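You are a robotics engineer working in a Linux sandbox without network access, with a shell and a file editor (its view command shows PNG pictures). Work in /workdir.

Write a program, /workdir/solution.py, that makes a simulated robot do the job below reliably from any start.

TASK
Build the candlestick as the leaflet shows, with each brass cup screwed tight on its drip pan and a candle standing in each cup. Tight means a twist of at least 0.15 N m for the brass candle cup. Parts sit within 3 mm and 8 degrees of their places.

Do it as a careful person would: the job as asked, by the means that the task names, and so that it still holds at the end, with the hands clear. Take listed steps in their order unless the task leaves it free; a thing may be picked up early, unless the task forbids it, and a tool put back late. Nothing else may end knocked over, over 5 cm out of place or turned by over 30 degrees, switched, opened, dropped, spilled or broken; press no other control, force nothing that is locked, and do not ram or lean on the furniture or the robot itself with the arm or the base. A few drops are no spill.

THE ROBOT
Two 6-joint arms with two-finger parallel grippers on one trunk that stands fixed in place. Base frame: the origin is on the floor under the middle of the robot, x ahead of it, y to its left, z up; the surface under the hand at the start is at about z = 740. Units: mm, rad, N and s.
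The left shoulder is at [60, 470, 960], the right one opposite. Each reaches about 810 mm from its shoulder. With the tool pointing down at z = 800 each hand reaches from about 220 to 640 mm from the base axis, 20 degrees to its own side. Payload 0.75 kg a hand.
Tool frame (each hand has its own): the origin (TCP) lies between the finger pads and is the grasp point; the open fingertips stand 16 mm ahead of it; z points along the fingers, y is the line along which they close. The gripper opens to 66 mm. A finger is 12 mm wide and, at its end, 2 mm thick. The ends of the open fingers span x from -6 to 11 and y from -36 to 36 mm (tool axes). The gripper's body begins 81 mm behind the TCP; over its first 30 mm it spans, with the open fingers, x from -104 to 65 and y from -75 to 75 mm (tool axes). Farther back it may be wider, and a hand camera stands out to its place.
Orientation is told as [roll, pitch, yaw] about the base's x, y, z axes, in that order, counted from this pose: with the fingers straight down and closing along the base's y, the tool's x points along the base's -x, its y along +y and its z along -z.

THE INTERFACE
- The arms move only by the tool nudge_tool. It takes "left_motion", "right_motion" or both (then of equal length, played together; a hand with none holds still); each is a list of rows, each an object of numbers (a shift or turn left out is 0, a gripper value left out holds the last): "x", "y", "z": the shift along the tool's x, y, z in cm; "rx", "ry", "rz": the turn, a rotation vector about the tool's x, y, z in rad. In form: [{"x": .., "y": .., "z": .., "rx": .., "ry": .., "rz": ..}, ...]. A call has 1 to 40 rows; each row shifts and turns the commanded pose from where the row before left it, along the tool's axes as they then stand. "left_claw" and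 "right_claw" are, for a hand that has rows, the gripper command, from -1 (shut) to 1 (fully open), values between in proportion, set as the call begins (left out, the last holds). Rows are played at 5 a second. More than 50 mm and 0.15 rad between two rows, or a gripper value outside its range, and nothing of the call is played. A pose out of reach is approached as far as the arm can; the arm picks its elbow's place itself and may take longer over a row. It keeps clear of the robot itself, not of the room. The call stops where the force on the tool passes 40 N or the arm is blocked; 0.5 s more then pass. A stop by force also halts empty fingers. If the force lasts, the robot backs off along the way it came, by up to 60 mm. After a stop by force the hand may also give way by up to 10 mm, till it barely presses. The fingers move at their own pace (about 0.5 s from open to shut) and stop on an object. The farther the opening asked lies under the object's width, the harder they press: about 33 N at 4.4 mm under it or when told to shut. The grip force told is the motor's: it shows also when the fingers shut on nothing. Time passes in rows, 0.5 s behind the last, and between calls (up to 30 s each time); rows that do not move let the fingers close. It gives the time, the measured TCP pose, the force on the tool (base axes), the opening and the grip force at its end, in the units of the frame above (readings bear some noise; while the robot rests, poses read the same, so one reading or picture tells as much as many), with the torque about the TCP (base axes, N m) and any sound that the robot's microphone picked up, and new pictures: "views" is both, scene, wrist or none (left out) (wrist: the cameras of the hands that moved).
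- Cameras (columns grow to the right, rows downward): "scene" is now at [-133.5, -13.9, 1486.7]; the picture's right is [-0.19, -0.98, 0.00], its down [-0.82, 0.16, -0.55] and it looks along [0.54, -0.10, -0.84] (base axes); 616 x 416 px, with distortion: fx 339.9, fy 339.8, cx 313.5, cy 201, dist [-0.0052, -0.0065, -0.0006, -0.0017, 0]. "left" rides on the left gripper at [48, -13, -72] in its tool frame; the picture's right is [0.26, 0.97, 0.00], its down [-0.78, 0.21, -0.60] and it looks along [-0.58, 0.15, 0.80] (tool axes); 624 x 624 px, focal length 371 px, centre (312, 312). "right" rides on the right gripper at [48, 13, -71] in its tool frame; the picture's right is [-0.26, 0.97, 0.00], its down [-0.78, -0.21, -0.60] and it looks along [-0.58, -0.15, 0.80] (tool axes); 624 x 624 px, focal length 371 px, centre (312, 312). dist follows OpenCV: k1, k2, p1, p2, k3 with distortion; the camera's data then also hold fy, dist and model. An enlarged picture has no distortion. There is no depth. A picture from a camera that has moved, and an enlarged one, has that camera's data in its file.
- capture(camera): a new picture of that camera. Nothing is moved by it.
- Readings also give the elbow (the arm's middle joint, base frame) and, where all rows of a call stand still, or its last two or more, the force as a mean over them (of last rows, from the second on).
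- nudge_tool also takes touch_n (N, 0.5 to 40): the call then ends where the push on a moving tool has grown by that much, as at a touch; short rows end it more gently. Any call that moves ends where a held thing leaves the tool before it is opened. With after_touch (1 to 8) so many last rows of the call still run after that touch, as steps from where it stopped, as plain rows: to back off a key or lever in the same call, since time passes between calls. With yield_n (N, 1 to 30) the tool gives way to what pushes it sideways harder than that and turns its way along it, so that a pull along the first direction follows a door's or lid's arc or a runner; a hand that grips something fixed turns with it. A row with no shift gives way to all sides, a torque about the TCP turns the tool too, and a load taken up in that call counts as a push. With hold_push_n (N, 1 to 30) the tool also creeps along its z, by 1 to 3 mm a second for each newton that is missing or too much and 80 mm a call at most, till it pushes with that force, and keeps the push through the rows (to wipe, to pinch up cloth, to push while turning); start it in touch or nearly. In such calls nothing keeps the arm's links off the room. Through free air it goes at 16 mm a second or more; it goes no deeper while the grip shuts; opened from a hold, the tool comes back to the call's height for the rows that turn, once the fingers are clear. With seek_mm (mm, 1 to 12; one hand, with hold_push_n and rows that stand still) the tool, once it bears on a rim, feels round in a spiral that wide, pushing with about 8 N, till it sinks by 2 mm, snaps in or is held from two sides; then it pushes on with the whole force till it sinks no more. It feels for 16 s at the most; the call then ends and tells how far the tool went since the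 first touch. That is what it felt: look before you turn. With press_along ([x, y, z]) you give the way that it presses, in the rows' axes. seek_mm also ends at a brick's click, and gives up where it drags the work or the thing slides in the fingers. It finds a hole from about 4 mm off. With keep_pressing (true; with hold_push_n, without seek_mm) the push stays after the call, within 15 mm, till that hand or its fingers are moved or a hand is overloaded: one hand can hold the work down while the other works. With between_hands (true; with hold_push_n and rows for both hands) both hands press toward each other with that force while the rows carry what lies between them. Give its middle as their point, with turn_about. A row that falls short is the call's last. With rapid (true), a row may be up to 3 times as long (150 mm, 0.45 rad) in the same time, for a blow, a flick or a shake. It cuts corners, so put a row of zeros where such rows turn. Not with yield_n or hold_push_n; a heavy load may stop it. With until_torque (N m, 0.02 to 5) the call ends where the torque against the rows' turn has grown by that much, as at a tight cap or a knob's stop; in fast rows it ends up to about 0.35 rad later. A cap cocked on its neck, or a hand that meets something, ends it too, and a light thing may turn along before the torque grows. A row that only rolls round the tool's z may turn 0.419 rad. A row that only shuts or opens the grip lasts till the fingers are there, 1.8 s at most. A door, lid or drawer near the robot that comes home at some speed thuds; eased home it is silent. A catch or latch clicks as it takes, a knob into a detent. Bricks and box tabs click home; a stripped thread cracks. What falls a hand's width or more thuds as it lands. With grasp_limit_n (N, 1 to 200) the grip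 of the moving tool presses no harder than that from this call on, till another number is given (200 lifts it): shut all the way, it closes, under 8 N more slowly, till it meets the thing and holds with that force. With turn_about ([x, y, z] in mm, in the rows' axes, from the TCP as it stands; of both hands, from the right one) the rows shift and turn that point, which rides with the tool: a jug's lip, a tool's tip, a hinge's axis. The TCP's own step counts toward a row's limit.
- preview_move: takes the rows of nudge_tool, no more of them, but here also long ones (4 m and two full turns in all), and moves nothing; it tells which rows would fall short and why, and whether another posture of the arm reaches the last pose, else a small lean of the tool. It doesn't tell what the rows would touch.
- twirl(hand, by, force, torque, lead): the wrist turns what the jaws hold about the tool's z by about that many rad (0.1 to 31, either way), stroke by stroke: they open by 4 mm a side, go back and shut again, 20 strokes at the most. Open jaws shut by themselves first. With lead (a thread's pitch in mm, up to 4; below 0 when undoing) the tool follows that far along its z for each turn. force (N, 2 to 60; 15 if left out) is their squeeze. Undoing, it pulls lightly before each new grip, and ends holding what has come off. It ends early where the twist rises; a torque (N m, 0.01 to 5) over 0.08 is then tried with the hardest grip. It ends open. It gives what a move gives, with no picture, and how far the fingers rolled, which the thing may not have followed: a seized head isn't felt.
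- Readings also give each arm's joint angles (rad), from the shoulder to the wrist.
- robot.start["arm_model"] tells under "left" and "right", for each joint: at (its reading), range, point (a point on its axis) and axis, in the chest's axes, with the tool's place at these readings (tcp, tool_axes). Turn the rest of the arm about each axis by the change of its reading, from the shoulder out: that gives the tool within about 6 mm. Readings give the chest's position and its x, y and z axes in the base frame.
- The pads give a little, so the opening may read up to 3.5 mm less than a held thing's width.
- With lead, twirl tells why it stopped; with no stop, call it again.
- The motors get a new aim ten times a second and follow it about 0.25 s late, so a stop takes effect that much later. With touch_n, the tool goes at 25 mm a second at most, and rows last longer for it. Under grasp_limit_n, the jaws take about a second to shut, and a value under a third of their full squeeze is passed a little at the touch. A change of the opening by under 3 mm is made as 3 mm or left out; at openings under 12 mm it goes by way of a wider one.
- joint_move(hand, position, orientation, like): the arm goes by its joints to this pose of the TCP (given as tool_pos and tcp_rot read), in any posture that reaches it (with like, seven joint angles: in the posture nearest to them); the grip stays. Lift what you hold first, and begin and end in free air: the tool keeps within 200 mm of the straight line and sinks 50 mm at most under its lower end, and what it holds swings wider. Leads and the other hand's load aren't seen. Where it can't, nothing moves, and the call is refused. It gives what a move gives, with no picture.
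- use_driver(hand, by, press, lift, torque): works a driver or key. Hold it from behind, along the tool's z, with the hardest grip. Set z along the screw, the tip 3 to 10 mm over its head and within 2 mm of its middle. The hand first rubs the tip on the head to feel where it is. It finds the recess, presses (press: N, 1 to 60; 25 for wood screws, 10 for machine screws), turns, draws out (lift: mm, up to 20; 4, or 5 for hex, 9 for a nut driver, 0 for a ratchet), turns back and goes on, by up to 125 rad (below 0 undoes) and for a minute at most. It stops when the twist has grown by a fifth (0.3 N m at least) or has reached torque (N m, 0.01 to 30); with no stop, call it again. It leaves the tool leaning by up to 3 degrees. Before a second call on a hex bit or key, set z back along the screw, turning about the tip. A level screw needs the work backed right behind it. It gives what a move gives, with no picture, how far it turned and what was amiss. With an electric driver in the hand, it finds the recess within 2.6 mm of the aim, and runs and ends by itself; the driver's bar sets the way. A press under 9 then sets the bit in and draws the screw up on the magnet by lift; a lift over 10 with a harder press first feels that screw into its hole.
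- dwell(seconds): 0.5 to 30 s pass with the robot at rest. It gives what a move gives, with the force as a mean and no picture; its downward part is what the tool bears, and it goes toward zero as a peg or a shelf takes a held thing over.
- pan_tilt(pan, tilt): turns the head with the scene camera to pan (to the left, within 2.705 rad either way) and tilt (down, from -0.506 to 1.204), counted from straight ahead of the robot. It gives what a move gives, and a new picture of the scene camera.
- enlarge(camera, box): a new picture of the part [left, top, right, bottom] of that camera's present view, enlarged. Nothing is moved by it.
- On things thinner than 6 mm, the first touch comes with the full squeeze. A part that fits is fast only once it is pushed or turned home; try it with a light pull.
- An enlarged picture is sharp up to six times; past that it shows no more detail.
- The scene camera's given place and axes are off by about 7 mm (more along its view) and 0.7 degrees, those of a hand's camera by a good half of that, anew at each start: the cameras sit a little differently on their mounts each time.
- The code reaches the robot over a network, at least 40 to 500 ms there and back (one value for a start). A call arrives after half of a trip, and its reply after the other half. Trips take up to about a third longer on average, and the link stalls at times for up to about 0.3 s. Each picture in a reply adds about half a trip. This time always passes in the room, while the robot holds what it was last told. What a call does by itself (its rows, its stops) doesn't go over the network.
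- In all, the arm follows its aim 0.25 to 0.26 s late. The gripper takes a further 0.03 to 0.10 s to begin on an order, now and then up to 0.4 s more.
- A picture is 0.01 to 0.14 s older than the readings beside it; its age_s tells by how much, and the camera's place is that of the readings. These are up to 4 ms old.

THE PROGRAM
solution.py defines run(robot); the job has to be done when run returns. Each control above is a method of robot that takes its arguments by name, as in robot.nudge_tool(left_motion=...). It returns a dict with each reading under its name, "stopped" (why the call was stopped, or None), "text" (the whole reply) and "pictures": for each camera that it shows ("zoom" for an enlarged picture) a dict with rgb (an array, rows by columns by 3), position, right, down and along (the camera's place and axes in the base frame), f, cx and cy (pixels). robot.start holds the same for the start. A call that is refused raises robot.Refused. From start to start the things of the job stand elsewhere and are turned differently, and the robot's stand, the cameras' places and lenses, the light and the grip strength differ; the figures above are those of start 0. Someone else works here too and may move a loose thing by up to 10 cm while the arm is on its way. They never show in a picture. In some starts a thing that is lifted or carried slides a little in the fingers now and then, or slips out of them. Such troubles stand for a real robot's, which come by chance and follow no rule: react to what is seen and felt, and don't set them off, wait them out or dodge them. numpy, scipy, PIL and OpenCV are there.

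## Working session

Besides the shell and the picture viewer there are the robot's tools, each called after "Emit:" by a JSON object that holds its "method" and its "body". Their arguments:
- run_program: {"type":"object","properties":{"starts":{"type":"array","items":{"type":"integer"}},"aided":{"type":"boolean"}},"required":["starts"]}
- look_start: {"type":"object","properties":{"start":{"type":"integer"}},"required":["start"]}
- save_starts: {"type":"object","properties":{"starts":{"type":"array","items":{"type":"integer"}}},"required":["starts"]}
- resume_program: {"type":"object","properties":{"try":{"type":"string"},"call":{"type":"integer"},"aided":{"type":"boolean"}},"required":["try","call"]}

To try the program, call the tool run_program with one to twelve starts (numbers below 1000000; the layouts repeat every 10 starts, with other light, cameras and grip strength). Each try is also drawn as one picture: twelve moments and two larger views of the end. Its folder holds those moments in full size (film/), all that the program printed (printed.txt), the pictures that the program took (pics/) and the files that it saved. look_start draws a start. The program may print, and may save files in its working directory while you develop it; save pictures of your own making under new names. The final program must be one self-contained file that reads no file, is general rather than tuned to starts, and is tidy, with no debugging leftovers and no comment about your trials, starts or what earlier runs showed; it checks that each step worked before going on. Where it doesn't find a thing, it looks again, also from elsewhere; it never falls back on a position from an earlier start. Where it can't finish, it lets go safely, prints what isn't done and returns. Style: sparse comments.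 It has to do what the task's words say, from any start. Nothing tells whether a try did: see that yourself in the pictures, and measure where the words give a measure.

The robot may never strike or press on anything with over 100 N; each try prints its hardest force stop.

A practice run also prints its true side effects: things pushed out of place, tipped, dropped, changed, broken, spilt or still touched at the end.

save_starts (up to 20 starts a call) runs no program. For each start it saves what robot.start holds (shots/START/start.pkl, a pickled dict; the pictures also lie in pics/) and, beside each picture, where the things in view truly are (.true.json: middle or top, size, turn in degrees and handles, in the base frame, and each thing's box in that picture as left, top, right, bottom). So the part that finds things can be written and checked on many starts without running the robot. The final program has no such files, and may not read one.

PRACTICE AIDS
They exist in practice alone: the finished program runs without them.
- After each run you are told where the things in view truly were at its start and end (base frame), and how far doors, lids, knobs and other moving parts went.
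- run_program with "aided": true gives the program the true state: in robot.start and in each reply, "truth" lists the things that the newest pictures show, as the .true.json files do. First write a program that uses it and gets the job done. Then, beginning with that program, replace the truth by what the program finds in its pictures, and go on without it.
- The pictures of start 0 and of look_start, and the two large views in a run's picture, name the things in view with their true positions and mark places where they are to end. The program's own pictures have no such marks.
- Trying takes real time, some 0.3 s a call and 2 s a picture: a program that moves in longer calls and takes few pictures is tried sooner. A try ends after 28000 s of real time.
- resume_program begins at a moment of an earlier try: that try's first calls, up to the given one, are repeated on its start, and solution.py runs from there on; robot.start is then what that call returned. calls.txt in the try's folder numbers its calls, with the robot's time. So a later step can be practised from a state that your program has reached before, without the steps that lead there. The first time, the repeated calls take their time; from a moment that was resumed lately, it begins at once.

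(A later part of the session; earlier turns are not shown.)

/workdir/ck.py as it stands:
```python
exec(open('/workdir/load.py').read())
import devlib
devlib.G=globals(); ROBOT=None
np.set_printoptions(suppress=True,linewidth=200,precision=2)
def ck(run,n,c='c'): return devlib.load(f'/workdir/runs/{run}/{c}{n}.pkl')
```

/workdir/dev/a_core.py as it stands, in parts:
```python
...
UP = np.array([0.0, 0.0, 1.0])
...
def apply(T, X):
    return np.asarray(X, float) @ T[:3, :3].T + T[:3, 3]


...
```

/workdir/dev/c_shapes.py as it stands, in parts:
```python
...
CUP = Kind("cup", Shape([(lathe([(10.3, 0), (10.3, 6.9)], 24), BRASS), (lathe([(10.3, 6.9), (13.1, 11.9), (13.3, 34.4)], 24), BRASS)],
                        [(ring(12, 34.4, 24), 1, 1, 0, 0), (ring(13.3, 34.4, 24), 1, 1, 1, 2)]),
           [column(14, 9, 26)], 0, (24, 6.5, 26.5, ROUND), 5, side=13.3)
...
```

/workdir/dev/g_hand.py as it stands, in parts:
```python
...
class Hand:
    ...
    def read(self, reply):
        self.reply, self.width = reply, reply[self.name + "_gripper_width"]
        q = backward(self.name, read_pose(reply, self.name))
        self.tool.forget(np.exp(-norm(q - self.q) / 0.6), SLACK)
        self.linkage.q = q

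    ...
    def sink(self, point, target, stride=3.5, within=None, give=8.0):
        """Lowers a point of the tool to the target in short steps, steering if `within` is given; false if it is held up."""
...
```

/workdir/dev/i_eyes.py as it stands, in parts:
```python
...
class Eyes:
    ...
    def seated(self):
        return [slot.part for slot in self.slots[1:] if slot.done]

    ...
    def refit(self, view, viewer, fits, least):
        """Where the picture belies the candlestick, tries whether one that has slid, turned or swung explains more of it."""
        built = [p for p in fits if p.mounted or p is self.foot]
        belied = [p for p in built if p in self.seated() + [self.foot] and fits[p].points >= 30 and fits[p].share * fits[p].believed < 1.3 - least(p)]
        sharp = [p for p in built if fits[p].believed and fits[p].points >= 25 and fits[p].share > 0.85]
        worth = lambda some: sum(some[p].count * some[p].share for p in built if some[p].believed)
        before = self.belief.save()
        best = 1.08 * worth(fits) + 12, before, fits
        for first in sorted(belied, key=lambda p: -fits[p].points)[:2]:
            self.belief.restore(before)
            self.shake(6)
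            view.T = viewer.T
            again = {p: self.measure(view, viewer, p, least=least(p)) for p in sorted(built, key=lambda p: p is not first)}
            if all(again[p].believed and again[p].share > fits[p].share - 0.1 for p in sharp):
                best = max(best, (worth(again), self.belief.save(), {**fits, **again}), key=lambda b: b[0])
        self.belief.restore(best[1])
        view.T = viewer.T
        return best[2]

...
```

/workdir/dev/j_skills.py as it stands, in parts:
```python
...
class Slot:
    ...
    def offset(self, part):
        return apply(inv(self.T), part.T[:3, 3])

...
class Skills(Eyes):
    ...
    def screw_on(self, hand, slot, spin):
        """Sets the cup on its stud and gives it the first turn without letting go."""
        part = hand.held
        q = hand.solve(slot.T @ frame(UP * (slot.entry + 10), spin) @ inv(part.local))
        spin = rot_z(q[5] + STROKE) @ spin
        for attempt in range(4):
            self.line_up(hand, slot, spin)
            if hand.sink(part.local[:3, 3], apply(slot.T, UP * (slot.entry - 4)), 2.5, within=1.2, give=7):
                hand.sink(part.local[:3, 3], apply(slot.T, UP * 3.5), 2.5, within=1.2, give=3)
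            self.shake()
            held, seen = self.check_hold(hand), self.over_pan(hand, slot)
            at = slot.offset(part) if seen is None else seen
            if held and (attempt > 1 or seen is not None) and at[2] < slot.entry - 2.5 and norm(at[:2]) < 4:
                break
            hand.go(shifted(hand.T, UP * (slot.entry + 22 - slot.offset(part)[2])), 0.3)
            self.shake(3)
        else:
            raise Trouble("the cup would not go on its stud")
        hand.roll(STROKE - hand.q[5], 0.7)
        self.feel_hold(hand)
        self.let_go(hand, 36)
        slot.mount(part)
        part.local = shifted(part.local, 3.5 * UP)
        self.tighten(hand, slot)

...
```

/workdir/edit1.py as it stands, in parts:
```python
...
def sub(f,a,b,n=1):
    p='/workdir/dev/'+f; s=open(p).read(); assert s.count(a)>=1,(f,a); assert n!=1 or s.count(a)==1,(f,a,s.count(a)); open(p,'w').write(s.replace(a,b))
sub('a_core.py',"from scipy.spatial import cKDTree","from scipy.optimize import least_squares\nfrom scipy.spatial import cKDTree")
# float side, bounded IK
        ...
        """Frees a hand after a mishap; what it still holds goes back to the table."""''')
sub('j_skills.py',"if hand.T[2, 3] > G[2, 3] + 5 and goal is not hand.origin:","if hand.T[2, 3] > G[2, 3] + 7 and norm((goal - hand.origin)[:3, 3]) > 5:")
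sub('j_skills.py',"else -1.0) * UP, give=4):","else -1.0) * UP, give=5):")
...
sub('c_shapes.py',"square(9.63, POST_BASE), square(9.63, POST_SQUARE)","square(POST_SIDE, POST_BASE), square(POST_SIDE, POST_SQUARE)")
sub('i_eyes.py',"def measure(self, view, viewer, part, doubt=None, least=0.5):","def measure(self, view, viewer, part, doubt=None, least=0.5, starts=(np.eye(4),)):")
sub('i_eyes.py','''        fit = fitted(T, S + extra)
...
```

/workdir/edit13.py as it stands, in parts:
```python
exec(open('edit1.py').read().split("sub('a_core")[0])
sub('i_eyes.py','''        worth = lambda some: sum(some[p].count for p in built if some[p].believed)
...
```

```bash
cd /workdir && cat > edit14.py <<'EOF'
exec(open('edit1.py').read().split("sub('a_core")[0])
sub('i_eyes.py','''        belied = [p for p in built if p in self.seated() + [self.foot] and fits[p].points >= 30 and fits[p].share * fits[p].believed < 1.3 - least(p)]
''','''        telling = set(self.seated() + [self.foot]) - {slot.mark.part for slot in self.slots if slot.kind is CUP and slot.part}
        belied = [p for p in built if p in telling and fits[p].points >= 30 and fits[p].share * fits[p].believed < 1.3 - least(p)]
''')
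sub('j_skills.py','''            if hand.sink(part.local[:3, 3], apply(slot.T, UP * (slot.entry - 4)), 2.5, within=1.2, give=7):
                hand.sink(''','''            hand.sink(part.local[:3, 3], apply(slot.T, UP * (slot.entry - 4)), 2.5, within=1.2, give=7)
            if slot.offset(part)[2] < slot.entry - 1.5:
                hand.sink(''')
EOF
python3 edit14.py && python3 rp5.py 2>&1 | grep -v '^    cup' | cut -c1-160; sed -n 60,201p dev/g_hand.py
```

```text
037_start50 842 prior tilt [-0.6  0.3]
{'can0': (0.83, 46, True), 'cup1': (1.0, 141, True), 'sho2': (1.0, 39, True), 'lon3': (0.0, 0, False), 'foo4': (1.0, 33, True), 'cup5': (0.0, 0, False), 'pan6':
037_start56 846 prior tilt [1.1 0.4]
{'can0': (0.94, 33, True), 'cup1': (0.92, 146, True), 'sho2': (1.0, 14, False), 'lon3': (0.0, 0, False), 'foo4': (1.0, 31, True), 'pan5': (0.0, 0, False), 'cup6
037_start57 956 prior tilt [0.1 0.4]
{'can0': (0.84, 37, True), 'cup1': (1.0, 139, True), 'sho2': (0.0, 0, False), 'lon3': (0.0, 0, False), 'cup4': (0.91, 116, True), 'foo5': (1.0, 14, False), 'pan
037_start50 943 prior tilt [-0.2  0.4]
{'can0': (0.88, 51, True), 'cup1': (0.96, 142, True), 'lon2': (0.0, 0, False), 'foo3': (1.0, 23, True), 'pan4': (0.69, 108, True), 'cup5': (0.32, 37, False), 'p

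    def timed(self, path, pace):
        """The joint path cut into rows, eased at both ends."""
        path = np.vstack([self.q] + list(path))
        dense = np.vstack([np.linspace(a, b, int(np.abs(b - a).max() / 0.05) + 2) for a, b in zip(path, path[1:])])
        T = forward(self.name, dense)
        turn = np.linalg.norm(np.diff(T[:, :3, :3], axis=0), axis=(1, 2)) / np.sqrt(2)
        effort = np.maximum(np.linalg.norm(np.diff(T[:, :3, 3], axis=0), axis=1) / 42, turn / 0.135)
        effort = np.maximum(effort, np.abs(np.diff(dense, axis=0)).max(1) / 0.17) / pace
        if self.held:
            reserve = np.maximum(self.strength + 0.04 - strain(dense[1:], self.held.kind.mass), 0.03)
            effort = np.maximum(effort, -2 * np.diff(dense[:, 1]) / reserve)
        total = np.r_[0, np.cumsum(effort + 1e-9)]
        steps = np.ones(int(total[-1] + 0.8) + 1)
        steps[0] *= 0.6
        steps[-1] *= 0.3
        at = np.cumsum(steps) * total[-1] / steps.sum()
        return np.stack([np.interp(at, total, dense[:, j]) for j in range(6)], 1)

    def rows_to(self, T):
        move = untwist(inv(self.command) @ T)
        count, rows, start = int(max(norm(move[:3]) / 49, norm(move[3:]) / 0.148)) + 1, [], self.command
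        for k in range(1, count + 1):
            following = blend(start, T, k / count)
            d = untwist(inv(self.command) @ following) * [0.1, 0.1, 0.1, 1, 1, 1]
            rows.append(dict(zip(("x", "y", "z", "rx", "ry", "rz"), map(float, d))))
            self.command = following
        return rows

    def play(self, rows, opening=None, look=False, **options):
        self.opening = self.opening if opening is None else float(np.clip(opening, 0, 66))
        for first in range(0, len(rows), 40):
            views = {"views": "wrist"} if look and first + 40 >= len(rows) else {}
            self.read(self.robot.nudge_tool(**{self.name + "_motion": rows[first:first + 40],
                                               self.name + "_claw": self.opening / 33 - 1}, **views, **options))
            stopped, self.short = self.reply["stopped"], "out of reach" in self.reply["text"]
            if stopped:
                self.command = read_pose(self.reply, self.name)
                return stopped
            if self.short:
                return self.anchor()

    def anchor(self):
        """After rows that fell short the commanded pose is not known; a move by the joints sets it anew."""
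        for q in (self.q + self.lead(self.q, self.side), self.q):
            self.command = forward(self.name, q)
            angles = Rotation.from_matrix(self.command[:3, :3] @ DOWNWARD).as_euler("xyz")
            with suppress(self.robot.Refused):
                self.read(self.robot.joint_move(hand=self.name, position=self.command[:3, 3].tolist(), orientation=angles.tolist(),
                                                like=self.reply[self.name + "_joint angles"]))
                return self.reply["stopped"]

    def follow(self, path, pace=1.0, opening=None, look=False, free=True):
        """Goes through the joint path; in free air, what is missed at its end trims the leads."""
        u, last, moved, rows = backward(self.name, self.command), self.q, np.zeros(6, bool), []
        for q in self.timed(path, pace):
            going = np.abs(q - last) > 4e-4
            self.side, last = np.where(going, q > last, self.side), np.where(going, q, last)
            moved |= going
            rows += self.rows_to(forward(self.name, np.where(moved, q + self.lead(q, self.side), u)))
        stopped = self.play(rows + [{"z": 0.0}] * (2 if look else 1), opening, look)
        if stopped:
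            raise Trouble("the %s hand was stopped: %s" % (self.name, stopped))
        if self.short:
            if norm((self.pose(q) - self.T)[:3, 3]) > 12:
                raise Trouble("the %s hand fell short of its goal" % self.name)
            return
        if look and np.abs(q - self.q).max() > 0.04:
            self.play([{"z": 0.0}] * 2, look=True)
        if free:
            self.trim = np.clip(self.trim + moved * np.clip(q - self.q, -0.03, 0.03), -0.06, 0.06)

    def line(self, q, B):
        """Joint path of a straight move of the tool, from the posture q."""
        A, path = self.pose(q), [q]
        count = int(max(norm(B[:3, 3] - A[:3, 3]) / 12, norm(rot_log(A[:3, :3].T @ B[:3, :3])) / 0.08)) + 1
        for k in range(1, count + 1):
            path.append(self.posture(blend(A, B, k / count), path[-1]))
        return np.array(path[1:])

    def go(self, T, pace=0.5, **options):
        path = self.line(self.q, T)
        if norm((self.pose(path[-1]) - T)[:3, 3]) > 15:
            raise Trouble("a move is beyond the %s hand's reach" % self.name)
        self.follow(path, pace, **options)

    def grip(self, opening, look=False):
        self.play([{"z": 0.0}] * 3, opening, look)
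        return self.width

    def ease(self):
        """Takes back the part of the command that presses on something."""
        self.play(self.rows_to(forward(self.name, self.q + self.lead(self.q, self.side))) + [{"z": 0.0}])

    def step(self, dq, look=False):
        """A short move of the joints, on top of the present command; a shoulder that is to rest is held amid its friction."""
        side = np.where(np.abs(dq) > 3e-4, dq > 0, np.r_[self.side[0], 0.5, self.side[2:]])
        u = backward(self.name, self.command) + dq + self.lead(self.q, side) - self.lead(self.q, self.side)
        if side[1] > self.side[1]:
            u[1] = min(u[1], self.q[1] + dq[1] + 0.008)
        self.side = side
        start, end = self.command, forward(self.name, u)
        rows = self.rows_to(blend(start, end, 0.6)) + self.rows_to(end)
        if self.play(rows + [{"z": 0.0}], look=look):
            raise Trouble("the %s hand was stopped: %s" % (self.name, self.reply["stopped"]))

    def descent(self, point, down, sideways):
        """The joint step that lowers a point of the tool and shifts it; the big joints are not reversed for a little."""
        dq = self.posture(shifted(self.T, -down * UP), self.q) - self.q
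        J = ((self.pose(self.q + 1e-5 * np.eye(6)) - self.T) @ np.r_[point, 1])[:, :3].T / 1e-5
        weights = np.array([0.2, 0, 0, 1, 1, 0])
        for j in (1, 2):
            if (dq[j] > 0) != self.side[j] and abs(J[2, j] * dq[j]) < 0.45 * down:
                dq[3 - j] += np.clip(dq[j] * J[2, j] / J[2, 3 - j], -0.005, 0.005)
                dq[j] = 0
                break
        miss, J = sideways[:2] - J[:2] @ dq, J[:2] * weights
        return dq + np.clip(J.T @ np.linalg.solve(J @ J.T + 100 * np.eye(2), miss) * weights, -0.02, 0.02)

    def sink(self, point, target, stride=3.5, within=None, give=8.0):
        """Lowers a point of the tool to the target in short steps, steering if `within` is given; false if it is held up."""
        lag = 0.0
        for _ in range(int(1.3 * (apply(self.T, point) - target)[2] / stride) + 5):
            miss = target - apply(self.T, point)
            if miss[2] > -0.8 and (within is None or norm(miss[:2]) < within):
                break
            down = -miss[2] / np.ceil((-miss[2] - 0.79) / stride) if miss[2] <= -0.8 else 0.0
            self.step(self.descent(point, down, miss * (0.8 if within else 0)))
            lag = max(0.0, 0.85 * lag + down + (apply(self.T, point) - target)[2] + miss[2])
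            if lag > give:
                return False
        return True

    def roll(self, angle, pace=1.0, rest=0, **options):
        """Turns the last joint alone."""
        count = int(abs(angle) / (0.41 * pace)) + 1
        self.command = self.command @ frame(R=rot_z(angle))
        self.side[5] = angle > 0
        self.play([{"rz": float(angle / count)}] * count + [{"z": 0.0}] * rest, **options)

    def felt_twist(self):
        return -float(np.dot(self.reply[self.name + "_wrist_torque"], read_pose(self.reply, self.name)[:3, 2]))
```

```bash
cd /workdir && ls -d runs/037*; (timeout 500 python3 rp.py 037_start33 037_start43 037_start59 037_start50 037_start51 037_start53 > a.txt 2>&1 & timeout 500 python3 rp.py 037_start54 037_start56 037_start57 037_start58 037_start52 037_start55 > b.txt 2>&1; wait); cat a.txt b.txt | cut -c1-190
```

```text
runs/037_start33
runs/037_start43
runs/037_start50
runs/037_start51
runs/037_start52
runs/037_start53
runs/037_start54
runs/037_start55
runs/037_start56
runs/037_start57
runs/037_start58
runs/037_start59
743 820  530:0.81 532:0.89 off [-1.5 -3.  16.4] was  [-1.5 -2.9 16.4] 542:0.85 OVER [-0.3 -0.8  2.6]
743 868  582:0.97 584:0.97 off [-0.6  0.1 21.6] was  [-0.5 -0.  21.9] 592:0.86 OVER [-0.6 -0.2  3.2]
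743 869  628:0.84 630:0.90 off [-2.2 -1.5 20.9] was  [-1.6 -0.7 21.9] 642:0.87 OVER [-0.8 -0.1  2.5]
743 821  681:0.96 683:0.88 685:0.85 off [ 0.6  1.3 25.6] was  [ 0.3  0.9 24.6] 704:0.52! OVER [ 3.9  5.3 10.9]
759 820  515:0.88 517:0.97 off [-1.  -0.1 22.5] was  [-0.9 -0.1 22.8] 530:0.87 OVER [-0.1  1.   3.1]
759 868  570:0.79 572:0.82 574:0.79 off [  0.7 -10.7  22.5] was  [ 0.2  1.7 21.8] 582:0.90 OVER [  1.  -12.6   1.2]
759 865  899:0.01! 900:0.07! OVER None
759 867  929:0.00! 930:0.01! OVER None
759 867  959:0.04! 960:0.03! OVER None
759 867  990:0.01! 991:0.00! OVER None
759 867  1019:0.00! 1020:0.02! OVER None
759 867  1050:0.01! 1051:0.01! OVER None
759 867  1082:0.04! 1083:0.04! OVER None
759 871  1114:0.00! 1115:0.01! OVER None
759 871  1144:0.00! 1146:0.08! 1148:0.05! off [-2.7 -2.3 19.8] was  [-1.7 -2.1 17.9] 1167:0.08! OVER None
750 819  492:0.91 494:0.94 off [-0.1  0.3 23.4] was  [ 0.   0.2 23.2] 511:0.76 OVER [-0.9  0.5  2.6]
750 819  550:0.84 552:0.91 off [ 0.9  0.6 23.4] was  [ 0.8  0.6 23.4] 568:0.85 OVER [-0.  -0.2  2.8]
750 866  610:0.77 612:0.85 off [ 0.8 -0.9 23.3] was  [ 1.1 -1.  23.6] 624:0.79 OVER [0.  0.5 2.7]
750 868  667:0.91 669:0.89 off [-0.2  0.2 22.2] was  [ 0.5  0.2 22.3] 687:0.81 OVER [-0.6  0.4  2.9]
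751 820  540:0.94 542:0.89 off [-0.9  1.1 22.3] was  [-0.7  0.9 22.2] 553:0.86 OVER [-0.3 -0.8  2.9]
751 867  596:0.91 598:0.79 off [ 0.5  0.5 21.7] was  [ 0.1  0.6 21.6] 608:0.88 OVER [0.9 0.1 2.8]
751 821  652:0.65 654:0.68 off [ 1.3 -0.9 21.4] was  [ 0.2 -0.9 20.5] 663:0.86 OVER [-1.3  0.8  2.7]
751 870  704:0.98 706:0.90 off [ 0.   0.7 24.9] was  [-0.2  0.7 24.9] 716:0.89 OVER [-1.2 -0.   2.9]
751 887  919:0.99 921:0.96 off [-0.9  0.2 20.8] was  [-1.1  0.3 20.9] 932:0.90 OVER [-0.1 -0.4  2.6]
753 819  534:0.52 536:0.97 off [-0.7 -1.  21.6] was  [-0.6 -0.9 21.5] 546:0.79 OVER [-0.5 -0.1  2.8]
753 868  591:0.99 593:0.94 off [-1.   0.3 18.9] was  [-0.9  0.1 19.4] 602:1.00 OVER [-0.3 -0.8  3. ]
753 868  638:0.85 640:0.93 off [ 0.1 -0.5 21.4] was  [-0.2 -0.1 21.1] 656:0.83 OVER [ 0.4 -0.3  3.1]
753 821  687:0.94 689:0.90 off [ 0.5 -1.1 20.4] was  [ 0.2 -0.8 21. ] 697:0.86 OVER [-1.2 -0.4  2.8]
753 888  793:0.91 795:0.90 off [ 0.5 -0.  24.4] was  [ 0.5  0.4 24.8] 809:0.86 OVER [ 0.9 -0.4  2.9]
754 819  550:0.91 552:0.99 off [-2.3 -0.6 24.8] was  [-1.4 -0.3 23.4] 566:0.94 OVER [-0.8 -0.5  2.5]
754 821  600:0.76 602:0.80 off [-1.2 -0.5 22.4] was  [-0.9 -0.5 22.7] 614:0.78 OVER [-0.3  0.5  2.8]
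754 867  654:0.56 656:0.83 off [-0.6  1.  21.7] was  [-0.1  1.  22.2] 664:0.86 OVER [-0.3  1.3  2. ]
754 869  703:0.56 705:0.82 off [-0.3  1.6 20.5] was  [-0.4  1.2 20.4] 718:0.78 OVER [1.3 0.2 3.5]
754 888  784:0.99 786:0.95 off [ 1.6 -0.  25.1] was  [ 0.5  0.1 26.3] 801:0.91 OVER [-0.1  0.4  3.5]
756 819  510:0.89 512:0.91 off [ 1.5  0.3 20.6] was  [ 1.2  0.3 21.2] 525:0.91 OVER [ 0.4 -0.4  2.5]
756 818  565:0.63 567:0.96 off [-2.  -2.5 19.4] was  [-0.3 -1.5 21.4] 581:0.83 OVER [-0.6  0.1  2.8]
756 867  612:0.96 614:0.90 off [-0.1  0.2 23.8] was  [-0.3  0.2 23.9] 628:0.85 OVER [ 0.8 -0.4  2.6]
756 869  670:0.87 672:0.93 off [ 0.6 -1.8 21. ] was  [ 0.5 -1.9 20.9] 679:0.86 OVER [-1.   0.5  2.9]
757 820  550:0.99 552:0.96 off [ 0.   0.9 21.4] was  [ 0.2  0.6 22. ] 564:0.86 OVER [-0.2 -0.2  2.7]
757 820  600:0.70 602:0.93 off [-1.5  0.2 21. ] was  [-0.8 -0.2 22. ] 613:0.92 OVER [0.1 0.1 2.9]
757 866  645:0.92 647:0.82 off [-0.3 -1.5 22. ] was  [-0.6 -0.2 25.2] 659:0.86 OVER [-0.1 -0.8  2.4]
757 869  699:0.92 701:0.90 off [ 0.3  0.5 27.4] was  [-0.2  0.5 27.8] 710:0.83 OVER [0.3 0.7 3.1]
757 887  825:0.92 827:0.96 off [ 0.2  0.3 24.9] was  [ 0.5  0.3 25.5] 843:0.90 OVER [-0.6 -0.4  2.7]
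758 820  564:0.90 566:0.89 off [-1.8 -0.8 23.2] was  [-0.8  0.3 22. ] 581:0.85 OVER [0.7 0.3 3.1]
758 819  620:0.67 622:0.76 off [ 1.  -1.  21.7] was  [ 1.4 -0.4 23. ] 637:0.81 OVER [ 0.2 -0.5  2.7]
758 867  671:0.94 673:0.94 off [-0.4 -1.6 21.5] was  [-0.8 -0.8 22. ] 685:0.85 OVER [ 0.5 -0.5  2.5]
758 869  720:0.93 722:0.86 off [ 0.2  0.1 21.2] was  [ 0.1  0.1 21.3] 735:0.89 OVER [ 1.1 -0.6  2.4]
758 887  823:0.87 825:0.96 off [-1.  -1.  21.8] was  [-1.4 -0.4 22.2] 842:0.89 OVER [ 0.9 -0.4  3.1]
752 819  573:0.94 575:0.88 off [ 0.  -1.1 26.1] was  [ 0.  -0.8 25.5] 592:0.84 OVER [ 0.8 -0.3  2.7]
752 819  633:0.78 635:0.93 off [-1.2 -0.1 22.1] was  [-1.  -0.2 22.5] 648:0.82 OVER [-0.1  0.3  2.8]
752 867  682:0.41! 684:0.91 off [-0.6 -0.3 22.7] was  [-0.2  0.3 23.2] 698:0.83 OVER [ 0.8 -0.2  2.8]
752 870  744:0.97 746:0.92 off [-0.3 -0.7 22. ] was  [-0.4 -0.5 22.3] 759:0.88 OVER [-0.7  0.   2.8]
752 887  842:0.92 844:0.96 off [-0.4  0.1 19.8] was  [-0.8 -0.  20.3] 854:0.94 OVER [ 0.4 -0.3  3.2]
```

```bash
cd /workdir && sed -n 95,211p dev/h_plan.py; cat mk.sh; grep -n "def \|^class \|Skills\.\|Eyes\.\|Job\." mock.py | head -50; grep -aE "Trying|Stopping" runs/037_start55/log.txt | cut -c1-150 | head -20
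```

```text
        covered = view.silhouette(bodies)
        bare = cv2.morphologyEx(colours.bare.astype(np.uint8), cv2.MORPH_OPEN, np.ones((3, 3), np.uint8))
        _, labels, sizes, _ = cv2.connectedComponentsWithStats(bare, connectivity=4)
        self.top = np.zeros_like(bare)
        cv2.fillConvexPoly(self.top, cv2.convexHull(cv2.findNonZero(np.uint8(labels == 1 + sizes[1:, 4].argmax()))), 1)
        near = cv2.dilate(covered, np.ones((7, 7), np.uint8)) | cv2.dilate(covered, np.ones((41, 41), np.uint8)) & ~colours.coloured
        inner = cv2.erode(self.top, np.ones((13, 13), np.uint8)) > 0
        clutter = (near == 0) & (bare == 0) & (inner | colours.coloured & (colours.light > 0.6))
        rims = cv2.morphologyEx(np.log(colours.light + 0.1), cv2.MORPH_GRADIENT, np.ones((3, 3), np.uint8)) > 0.12
        rims &= (cv2.erode(self.top, np.ones((21, 21), np.uint8)) > 0) & (cv2.dilate(covered, np.ones((61, 61), np.uint8)) == 0)
        rims &= cv2.dilate(np.uint8(clutter & (colours.coloured | (colours.light < 0.3))), np.ones((15, 15), np.uint8)) == 0
        clutter |= cv2.morphologyEx(np.uint8(rims), cv2.MORPH_CLOSE, np.ones((45, 45), np.uint8)) > 0
        clutter = cv2.morphologyEx(np.uint8(clutter), cv2.MORPH_OPEN, np.ones((5, 5), np.uint8))
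        self.clutter = cv2.morphologyEx(clutter, cv2.MORPH_CLOSE, np.ones((9, 9), np.uint8))
        self.view = View(self.top[..., None], view.f, *view.c, view.T)
        self.cells = np.stack(np.meshgrid(*[np.arange(a, b, self.STEP) for a, b in BENCH.T], [TABLE], indexing="ij"), -1)[:, :, 0]
        self.refresh(view.T)

    def marked(self, mask, X):
        uv = np.clip(np.round(self.view.project(X)).astype(int), 0, (self.view.w - 1, self.view.h - 1))
        return mask[uv[..., 1], uv[..., 0]] > 0

    def cluttered(self, X):
        return self.marked(self.clutter, X)

    def refresh(self, camera, parts=NOTHING):
        """Sets up the spheres for the camera's place as now believed, but not where known parts lie."""
        self.view.T = camera
        above = self.cells[:, :, None] + UP * np.array([2, 8, 14, 21, 28, 35])[:, None]
        height = 7 * np.cumprod(self.cluttered(above), 2).sum(2) * (flat_gaps(self.cells, parts).min(-1, initial=99) > 11)
        self.spheres = balls(self.cells[height > 0] + UP * (height[height > 0, None] - 7), 7)

    def block(self, X):
        cv2.circle(self.clutter, tuple(int(c) for c in self.view.project(X * (1, 1, 0) + UP * (TABLE + 5))), 22, 1, -1)

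    def carries(self, X, radius):
        rim = X[..., None, :] * (1, 1, 0) + ring(radius, TABLE, 12)
        return (self.marked(self.top, rim) & on_bench(rim)).all(-1)


# ---------------------------------------------------------------- grasps

Grasp = namedtuple("Grasp", "G height width opening mass")


class Grasps:
    """Tool frames in the part's own frame; grasps of one family differ only by a turn that leaves the part the same."""

    def __init__(self, kind, spins, leans, heights, ahead, width, margin, roll=0.0):
        self.width, self.opening, self.mass = width, min(width + margin, 66), kind.mass
        table = grid(spins, sorted({s * lean for lean in leans for s in (1, -1)}), heights)
        R = turns(2, np.radians(table[:, 0])) @ turns(1, np.radians(table[:, 1])) @ DOWNWARD @ rot_z(roll)
        G = frames(UP * table[:, 2:] - ahead * R[..., 2], R)
        clear = box_gap(G, BODY, kind.spheres) > 5
        self.G, self.table = G[clear], table[clear]

    def __getitem__(self, i):
        return Grasp(self.G[i], self.table[i, 2], self.width, self.opening, self.mass)

    @lru_cache(None)
    def families(self, symmetry):
        keys = np.c_[self.table[:, 0] % (360 / symmetry) if symmetry else 0 * self.table[:, 0], self.table[:, 1:]]
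        return np.unique(keys, axis=0, return_inverse=True)[1].ravel()


@lru_cache(None)
def grasp_sets(kind, rest):
    """The usual grasps, then those for far or cramped places."""
    height, ahead, width, spins = kind.grip
    if kind is FOOT:
        return [Grasps(kind, spins, (20, 28, 36, 44, 50), (60, 75, 90), ahead, width, 26)]
    if rest == UPRIGHT:
        fine = np.arange(0, 360, 7.5) if len(spins) > 8 else np.add.outer(spins, (-7, 0, 7)).ravel()
        heights = (height, height + {CANDLE: 8, CUP: 4, SPACER: 5}.get(kind, 0))
        return [Grasps(kind, spins, (0, 10, 20, 28, 36, 44, 50, 56), [height], ahead, width, 17),
                Grasps(kind, fine, (0, 6, 12, 18, 24, 29) + tuple(range(33, 61, 3)), set(heights), ahead, width, 10)]
    if rest == UPSIDE_DOWN:
        return [Grasps(kind, spins, (124, 130, 136), [kind.height / 2], ahead, width, 17)]
    spins, ahead = spins if kind.symmetry == 2 else ROUND, max(ahead, 21.3 - kind.side)
    sets = [Grasps(kind, spins, (44, 50, 56, 62, 75, 90, 105, 120), [height], ahead, width, 17),
            Grasps(kind, spins, range(48, 140, 6), (0.7 * height, height, 1.17 * height), ahead, width, 9)]
    if kind in (CUP, SPACER):
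        sets.append(Grasps(kind, range(0, 360, 6), [90], [kind.height / 2], ahead, kind.height, 12, np.pi / 2))
    return sets


def rate(hand, G, grasp, spheres, hover, between=NOTHING, wanted=True, lenience=0.0, lifting=True):
    """Cost of working at each tool frame, coming from `hover` away; infinite where it can't be done."""
    cost = np.full(len(G), np.inf)
    tilt = np.arccos(np.clip(-G[:, 2, 2], -1, 1))
    tips = G[:, 2, 3] - TABLE - np.abs(G[:, 2, :3]) @ (5, grasp.opening / 2, 16) + 2 * lenience
    index = np.flatnonzero(wanted & (tilt < 1.1 + lenience) & (np.abs(G[:, 2, 1]) < 0.2 + 0.05 * lenience) & (tips > 1))
    G, tilt = G[index], tilt[index]
    q, above = hand.solve(G), hand.solve(frames(G[:, :3, 3] + np.broadcast_to(hover, (len(cost), 3))[index], G[:, :3, :3]))
    spare, excess = np.minimum(leeway(q), leeway(above)) + 0.012 * lenience, lifting * strain(q, grasp.mass) - hand.strength
    ok = (spare > 0) & (np.abs(q - above).max(1) < 0.8 + lenience) & (excess < 0)
    if ok.any():
        gaps = room(hand, np.vstack([q[ok], above[ok]]), grasp.opening, spheres, between).reshape(2, -1).min(0) + 2 * lenience
        glance = np.arccos(np.clip(0.58 * G[ok, 2, 0] - 0.8 * G[ok, 2, 2], -1, 1))
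        cost[index[ok]] = np.where(gaps > min(0.26 * (grasp.opening - grasp.width), 4.5), (tilt[ok] / 0.7) ** 2 + 0.04 / (spare[ok] + 0.03)
                                   + 2 * np.maximum(glance - 0.65, 0) ** 2 + (10 / np.maximum(gaps, 2)) ** 1.5
                                   + 30 * np.maximum(excess[ok] + 0.05, 0), np.inf)
    return cost


def overload(hand, G, grasp):
    """How much nearer to the shoulder the part should be, for the arm to lift it with ease."""
    excess = strain(hand.solve(G), grasp.mass) - hand.strength
    return np.where(excess > -0.025, (excess + 0.05) / STRAIN_PER_MM, 0)


def best_pair(first, second, families):
    """The cheapest two grasps of one family: their cost and their indices."""
    least = np.full(families.max() + 1, np.inf)
    np.minimum.at(least, families, second)
    i = (first + least[families]).argmin()
    return first[i] + least[families[i]], i, np.where(families == families[i], second, np.inf).argmin()
export OMP_NUM_THREADS=1 OPENBLAS_NUM_THREADS=1
(O=mock_a.png timeout 570 python3 mock.py $1 > mock_a.txt 2>&1 & O=mock_b.png timeout 570 python3 mock.py $2 > mock_b.txt 2>&1; wait); cat mock_a.txt mock_b.txt
3:class R: pass
4:def follow(self,path,pace=1.0,opening=None,look=False,free=True):
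9:def grip(self,opening,look=False):
12:def step(self,dq,look=False): self.linkage.q=self.q+dq; self.robot.t+=1.3
14:def sink(self,point,target,*a,**k): self.linkage.q=self.solve(shifted(self.T,target-apply(self.T,point))); self.robot.t+=4; return True
16:def topview(job,text=''):
25:class Mock(Job):
26:    def look(self,hand,*s):
28:    def look_for(self,hand,part): return True
29:    def sees_candlestick(self): return True
30:    def pick(self,hand,part,grasp):
34:    def rehearse(self,*a,**k):
36:    def let_go(self,hand,opening=None):
38:    def screw_on(self,hand,slot,spin): self.robot.t+=90; self.fit_on(hand,slot,spin)
39:    def settle(self,*a): self.log[-1]+='*'; super().settle(*a)
40:    def search(self): raise Trouble('search')
41:    def survey(self): pass
42:def make(s,shift=None):
[152 342] Trying again: the right hand was stopped: stopped in row 4 (right hand): the held thing left the tool; the commanded pose is now the measure
[153 344] Trying again: the cup slipped out of the fingers.
[436 848] Trying again: the pan does not sit in its place.
[440 859] Trying again: the pan is not on the candlestick.
[518 984] Trying again: no free way for the left hand.
[519 986] Trying again: no free way for the left hand.
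[519 986] Trying again: no free way for the left hand.
[519 986] Trying again: no free way for the left hand.
[519 986] Trying again: no free way for the left hand.
[519 986] Trying again: no free way for the left hand.
[519 986] Trying again: no free way for the left hand.
[519 986] Trying again: no free way for the left hand.
[519 986] Trying again: no free way for the left hand.
[519 986] Trying again: no free way for the left hand.
[519 986] Stopping: no free way for the left hand
```

```bash
cd /workdir && cat mock.py; cat dev/z_dev.py
```

```text
exec(open('/workdir/load.py').read())
import time, traceback, os
class R: pass
def follow(self,path,pace=1.0,opening=None,look=False,free=True):
    self.robot.t+=len(self.timed(path,pace))*0.2+1.1; self.linkage.q=np.array(path[-1])
    self.robot.worst=min(self.robot.worst,leeway(np.array(path)).min())
    if opening is not None: self.width=opening
Hand.follow=follow
def grip(self,opening,look=False):
    self.width=opening or self.robot.want; self.robot.t+=1.5; return self.width
Hand.grip=grip
def step(self,dq,look=False): self.linkage.q=self.q+dq; self.robot.t+=1.3
Hand.step=step
def sink(self,point,target,*a,**k): self.linkage.q=self.solve(shifted(self.T,target-apply(self.T,point))); self.robot.t+=4; return True
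Hand.sink=sink
def topview(job,text=''):
    img=np.full((330,570,3),255,np.uint8); P=lambda s:(int((620-s[1])/2),int((830-s[0])/2))
    for s in job.ground.spheres: cv2.circle(img,P(s),int(s[3]/2),(200,)*3 if s[3]<20 else (255,200,200),-1)
    if job.site is not None:
        for s in job.planned_spheres(job.site,CANDLE): cv2.circle(img,P(s),int(s[3]/2),(200,255,200),-1)
    for p in job.parts:
        if p.known:
            for s in p.spheres: cv2.circle(img,P(s),max(1,int(s[3]/2)),{LEAFLET:(255,200,200),RACK:(90,140,190),CANDLE:(0,200,255),CUP:(0,90,200) if rest_of(p.T) else (200,0,200),SPACER:(0,140,140)}.get(p.kind,(60,60,60)),-1)
    cv2.putText(img,text,(3,15),0,.5,(0,0,0)); return img
class Mock(Job):
    def look(self,hand,*s):
        f=R(); f.believed=True; f.points=99; self.fits={p:f for p in self.parts}; return True
    def look_for(self,hand,part): return True
    def sees_candlestick(self): return True
    def pick(self,hand,part,grasp):
        self.robot.want=grasp.width; G=part.T@grasp.G; self.note=f"{hand.name[0]}:{part.kind.name[:3]}{'~' if rest_of(part.T) else ''}{'!' if grasp.opening<grasp.width+13 else ''}({np.degrees(np.arccos(np.clip(-G[2,2],-1,1))):.0f}"
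        o=overload(hand,G,grasp); self.note+=f'S{o:.0f}' if o else ''
        return super().pick(hand,part,grasp)
    def rehearse(self,*a,**k):
        t=time.process_time(); c=super().rehearse(*a,**k); self.reh.append(f"{c:.0f}/{time.process_time()-t:.0f}s"); return c
    def let_go(self,hand,opening=None):
        self.log.append(self.note+f">{np.degrees(np.arccos(np.clip(-hand.T[2,2],-1,1))):.0f})"); return super().let_go(hand,opening)
    def screw_on(self,hand,slot,spin): self.robot.t+=90; self.fit_on(hand,slot,spin)
    def settle(self,*a): self.log[-1]+='*'; super().settle(*a)
    def search(self): raise Trouble('search')
    def survey(self): pass
def make(s,shift=None):
    r=R(); r.start=pickle.load(open(f'/workdir/shots/{s}/start.pkl','rb')); r.t=0; r.worst=9
    job=Mock(r); job.log=[]; job.reh=[]
    d=pickle.load(open(f'/workdir/runs/006_start{s}/survey.pkl','rb')); v=View.stitched(d['tiles'][1:],1100)
    det=pickle.load(open(f'/workdir/det/det{s}.pkl','rb')); tf=[t for t in d['truth'] if 'foot' in t['name']][0]['centre']
    off=(np.array(tf)-[T for n,T in det if n=='foot'][0][:3,3])*(1,1,0)+(0 if shift is None else shift); v.T=shifted(v.T,off)
    job.scene=Node(job.belief,None,v.T,np.eye(6))
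    for n,T in det: next(p for p in job.parts if p.kind.name==n and not p.known).lay(shifted(T,off),1,.01)
    job.wide=View.of(d['tiles'][0]); job.belief.P[job.scene.at,job.scene.at]=np.eye(6)*1e-8; job.wide.T=job.scene.T; lf=job.parts[-1]; lf.lay(leaflet_in(job.wide),10,.02); job.measure(v,job.scene,lf,least=.3); job.ground=Ground(v,Colours(v),job.bodies(job.scene))
    for h in job.hands: h.linkage.q=h.solve(job.parking(h)); job.parked.add(h.name)
    return job
if __name__=='__main__':
    ims=[]
    for a in sys.argv[1:]:
        s=int(a); rng=np.random.default_rng(s); job=make(s%10,None if s<10 else rng.normal(0,10,3)*(1,1,0)); t0=time.time(); mid=None
        if s>=10:
            for h in job.hands: h.linkage.bias=rng.normal(0,1,9)*[.018,.004,.006,.05,.025,.045,4,4,2]
        try:
            job.choose_site(); first=topview(job,a)
            for i in range(70):
                if not job.step(): break
                if os.environ.get('REGRIP') and job.slots[1].done and job.dragged<2: job.post_felt=False
                if mid is None and job.slots[0].done: mid=topview(job)
            res='OK' if i<69 else 'LOOP'
        except Trouble as e: res='FAIL '+str(e); first=first if job.site is not None else topview(job,a)
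        print(s,res,len(job.log),'site',job.site[:2,3].round() if job.site is not None else None,f'cpu {time.time()-t0:.0f} sim {job.robot.t:.0f} lee {job.robot.worst:.2f}',' '.join(r.split('/')[0].replace('inf','-') for r in job.reh),flush=True)
        if os.environ.get('V') or res!='OK': print('   ',' '.join(job.log))
        ims.append(np.hstack([first,topview(job) if mid is None else mid,topview(job)]))
    cv2.imwrite(os.environ.get('O','m.png'),np.vstack(ims[:5]))

# ================= DEV =================
import sys, os, time, pickle, traceback, builtins
sys.path.insert(0,'/workdir')
import devlib, resource
T0=time.time()
devlib.G=globals()
np.set_printoptions(suppress=True,linewidth=200,precision=1)
LOG=open('log.txt','w',buffering=1)
def print(*a): builtins.print(f'[{ROBOT.n} {ROBOT.t:.0f}]',*a,file=LOG)
class Proxy:
    def __init__(s,r): s.r=r; s.start=r.start; s.Refused=r.Refused; s.n=RESUME[1] if RESUME else 0; s.t=r.start.get('time_s',0); s.truth=r.start.get('truth',[])
    def __getattr__(s,name):
        f=getattr(s.r,name)
        def call(**k):
            r=f(**k); s.n+=1; s.t=r.get('time_s',s.t)
            if r.get('truth'): s.truth=r['truth']
            usual=('_mean force','_tool_pos','_tcp_rot','_ft_force','_wrist_torque','_gripper_width','_grip_force','_joint angles','_elbow','chest ','head pan','time_s','stops so far','joints allow a turn','picture','torque grew')
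            extra=[l for l in r['text'].split('\n') if l and not any(u in l.split(':')[0] or u in('picture','torque grew') and u in l for u in usual)]
            if extra and name not in('enlarge','capture','pan_tilt'): print('  TEXT',name,' | '.join(extra)[:500])
            return r
        return call
def truth_of(p):
    key={'foot':'candlestick foot','candle':'beeswax','cup':'cup','long arm':'long','short arm':'short'}.get(p.kind.name,p.kind.name)
    ts=[t for t in ROBOT.truth if key in t['name']]
    if not ts: return None
    t=min(ts,key=lambda t:norm(np.array(t['centre'])-p.middle))
    return t if norm(np.array(t['centre'])-p.middle)<45 else None
def overlay(job,hand,name):
    v=job.view; img=(255*(v.rgb/255.)**0.7).astype(np.uint8)
    for p,f in job.fits.items():
        line=Outline(v,[(p.kind.shape,f.T)]+overlapping(v,p.kind.shape,f.T,job.bodies(hand.camera,p)),1,5)
        for q in line.uv: cv2.circle(img,(int(q[0]*16),int(q[1]*16)),14,(0,255,0) if f.believed else (255,0,0),-1,cv2.LINE_AA,4)
    cv2.putText(img,name,(4,16),0,.6,(255,255,0),2); cv2.imwrite(f'o{name}.jpg',img[...,::-1])
def wrap_method(cls,name,after=None,before=None):
    f=getattr(cls,name)
    def g(self,*a,**k):
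        if before: before(self,*a,**k)
        r=f(self,*a,**k)
        if after: after(self,r,*a,**k)
        return r
    setattr(cls,name,g)
def before_look(job,hand,*sought):
    job.prior={p:inv(hand.T)@p.T for p in sought}
    pic=hand.reply.get('pictures',{}).get(hand.name)
    if KEEP and pic is not None:
        h,g=job.__dict__.pop('view',None),job.ground; job.ground=None; job.fits=None; w=job.wide; job.wide=None
        other=[(o,o.reply) for o in job.hands if o is not hand]
        for o,r in other: o.reply={k:v for k,v in r.items() if k!='pictures'}
        devlib.save((job,hand,sought),f'k{ROBOT.n}.pkl'); job.ground=g; job.wide=w
def after_look(job,r,hand,*sought):
    out=[]
    for p,f in job.fits.items():
        s=f"{p.kind.name[:3]}{f.share:.2f}{'' if f.believed else '!'}"
        if p in sought:
            d=untwist(inv(job.prior[p])@inv(hand.T)@p.T); R=p.T[:3,:3]; s+=f"/{f.count} d{R@d[:3]} r{np.degrees(R@d[3:])}"
            t=truth_of(p)
            if t and TRUTH: s+=f" e{p.middle-t['centre']}"+(f"y{np.degrees(wrap(heading(p.T[:3,0])-np.radians(t['yaw']),2*np.pi/p.kind.symmetry)):.0f}" if p.kind.symmetry else '')+(f"t{t['tilt']}" if t['tilt'] not in(0,90) else '')
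        out.append(s)
    print('  look',hand.name[0],' '.join(out)); overlay(job,hand,str(ROBOT.n))
wrap_method(Eyes,'look',after_look,before_look)
MOVES=open('moves.txt','w',buffering=1)
def before_follow(h,*a,**k): h.q0=h.q.copy(); h.side0=h.side.copy()
def after_follow(h,r,path,pace=1,opening=None,look=False,free=True):
    if free: builtins.print(HANDS.index(h.name),KINDS.index(h.held.kind) if h.held else -1,pace,*h.side0,*h.side,*np.r_[h.q0,h.q,backward(h.name,h.command),path[-1]].round(5),file=MOVES)
    if VERBOSE:
        d=untwist(inv(h.pose(np.array(path[-1])))@h.T); print('    mv',h.name[0],h.T[:3,3],'miss',h.T[:3,:3]@d[:3],'F',np.array(h.reply[h.name+'_ft_force']),'w',h.width,'' if free else 'contact')
wrap_method(Hand,'follow',after_follow,before_follow)
wrap_method(Hand,'grip',lambda h,r,*a,**k:print('  grip',a[0],'->',r,h.reply[h.name+'_grip_force']))
def before_sink(h,point,target,*a,**k): h.dbg=[target-apply(h.T,point)]; h.dbgp=(point,target)
STEPF=open('steps.txt','w',buffering=1)
def before_step(h,dq,**k): h.q0=h.q.copy(); h.side0=h.side.copy(); h.u0=backward(h.name,h.command)
def after_step(h,r,dq,**k):
    builtins.print(ROBOT.n,HANDS.index(h.name),KINDS.index(h.held.kind) if h.held else -1,*h.side0,*h.side,*np.r_[h.q0,h.q,h.u0,backward(h.name,h.command),dq].round(5),file=STEPF)
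    if getattr(h,'dbgp',None): h.dbg.append(h.dbgp[1]-apply(h.T,h.dbgp[0]))
def after_sink(h,r,*a,**k): print('  sink',r,' '.join('%.1f,%.1f,%.1f'%tuple(-m) for m in h.dbg),'Fz',h.reply[h.name+'_ft_force'][2]); h.dbgp=None
wrap_method(Hand,'sink',after_sink,before_sink); wrap_method(Hand,'step',after_step,before_step)
wrap_method(Skills,'pick',None,lambda j,h,p,g:print('PICK',h.name,p.kind.name,'rest',rest_of(p.T),p.middle,'open',g.opening,'tilt',round(np.degrees(np.arccos(np.clip(-(p.T@g.G)[2,2],-1,1)))),'q',h.solve(p.T@g.G)))
wrap_method(Hand,'roll',lambda h,r,a,*x,**k:print('  roll',round(a,2),'->',h.q[5].round(2),'M',round(h.felt_twist(),2),(h.reply['stopped'] or '')[:12]))
wrap_method(Skills,'screw_on',None,lambda j,h,s,sp:print('SCREW',s.T[:3,3]))
wrap_method(Skills,'set_down',None,lambda j,h,g:print('DOWN',g[:3,3],'rest',rest_of(g)))
wrap_method(Skills,'fit_on',None,lambda j,h,s,sp:print('FIT',s.kind.name,s.T[:3,3]))
wrap_method(Slot,'offset',lambda s,r,p:print('  offset',r))
wrap_method(Hand,'anchor',lambda h,r:print('  ANCHOR',r))
wrap_method(Skills,'settle',lambda j,r,h,s:print('  seated',(lambda e:(e[:3],np.degrees(e[3:])))(untwist(inv(s.local)@s.part.local))))
wrap_method(Job,'inspect',None,lambda j,s:print('INSPECT',s.kind.name,s.T[:3,3]))
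wrap_method(Job,'recover',None,lambda j,h:print('RECOVER',h.name,h.held and h.held.kind.name))
wrap_method(Job,'peer',None,lambda j,X,*a,**k:print('PEER',X,a))
wrap_method(Planner,'rehearse',lambda j,r,site,*a,**k:print('  rehearse',site[:2,3],round(np.degrees(heading(site[:3,0]))),round(r,0),f'cpu {time.process_time():.0f}'))
wrap_method(Eyes,'check_fingers',lambda j,r,h,v:print('  fingers',r,inv(h.camera.local)[:3,3]))
wrap_method(Job,'choose_site',lambda j,r:print('SITE',j.site[:2,3],round(np.degrees(heading(j.site[:3,0])))))
wrap_method(Job,'calibrate',lambda j,r,h:print('  bias',1000*h.linkage.bias[:6],h.linkage.bias[6:],'flange',h.flange.local[:3,3]))
wrap_method(Eyes,'adopt',lambda j,r,*a,**k:print('  adopt: unknown',[p.kind.name for p in j.parts if not p.known]))
def after_overview(job,v): cv2.imwrite(f's{ROBOT.n}.jpg',v.rgb[...,::-1]); pickle.dump((v.rgb,v.f,v.c,v.T),open(f's{ROBOT.n}.pkl','wb'))
wrap_method(Eyes,'overview',after_overview)
def true_yaws():
    t={x['name']:x for x in ROBOT.truth}; f=t.get('candlestick foot')
    if not f: return 'no foot'
    pans=[np.array(x['centre'])-f['centre'] for x in ROBOT.truth if 'pan' in x['name']]
    ends=lambda z:[p for p in pans if abs(p[2]-z)<4]
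    fine=['%.1f'%wrap(np.degrees(heading(e[0]-e[1]))-f['yaw'],90) if len(e)==2 else '-' for e in (ends(2),ends(50))]
    return f"foot {f['yaw']} {f['centre'][:2]} "+' '.join(n[:5]+'%.0f'%wrap(t[n]['yaw']-f['yaw'],90) for n in ('iron ball','long candle arm','brass spacer','short candle arm') if n in t)+' pans '+' '.join(fine)
wrap_method(Skills,'look_at_arm',lambda j,r,h,c:print('  ARM skews %.1f %.1f foot %.1f'%tuple(np.degrees([j.slots[2].skew(),j.slots[4].skew(),heading(j.foot.T[:3,0])])),j.foot.T[:2,3],'TRUE',true_yaws()))
wrap_method(Skills,'push',None,lambda j,h,c,s,**k:print('PUSH',h.name,c.carrier.kind.name,round(np.degrees(s),1)))
wrap_method(Skills,'square_arms',None,lambda j:print('SQUARE gaps',j.sweep_gap(1),j.sweep_gap(-1)))
class Enough(BaseException): pass
def checkpoint(job):
    job.view=job.fits=None
    for h in job.hands: h.reply={k:v for k,v in h.reply.items() if k!='pictures'}
    job.wide._layers=None; devlib.save(job,f'c{ROBOT.n}.pkl'); print('STEP',f'cpu {time.process_time():.0f} wall {time.time()-T0:.0f} rss {resource.getrusage(0).ru_maxrss//1024}')
    job.steps=getattr(job,'steps',0)+1
    if job.steps>STEPS: raise Enough()
wrap_method(Job,'step',None,checkpoint)
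def run(robot):
    global ROBOT
    ROBOT=Proxy(robot); job=None
    try:
        try:
            if RESUME:
                job=devlib.load(f'/workdir/runs/{RESUME[0]}/c{RESUME[1]}.pkl'); job.steps=0
                for h in job.hands: h.__dict__.setdefault('short',False)
                for k,v in dict(top_cup=job.slots[-6],squarings=0,square=False).items(): job.__dict__.setdefault(k,v)
            else:
                job=Job(ROBOT); job.begin()
            main(job)
        except Trouble as e: print('Stopping:',e)
        job.finish()
    except Enough: pass
    except BaseException:
        print(traceback.format_exc()[-1200:])
    builtins.print('calls',ROBOT.n,'cpu',round(time.process_time()),'undone',sum(not s.done for s in job.slots))
def main(job): job.work()
```

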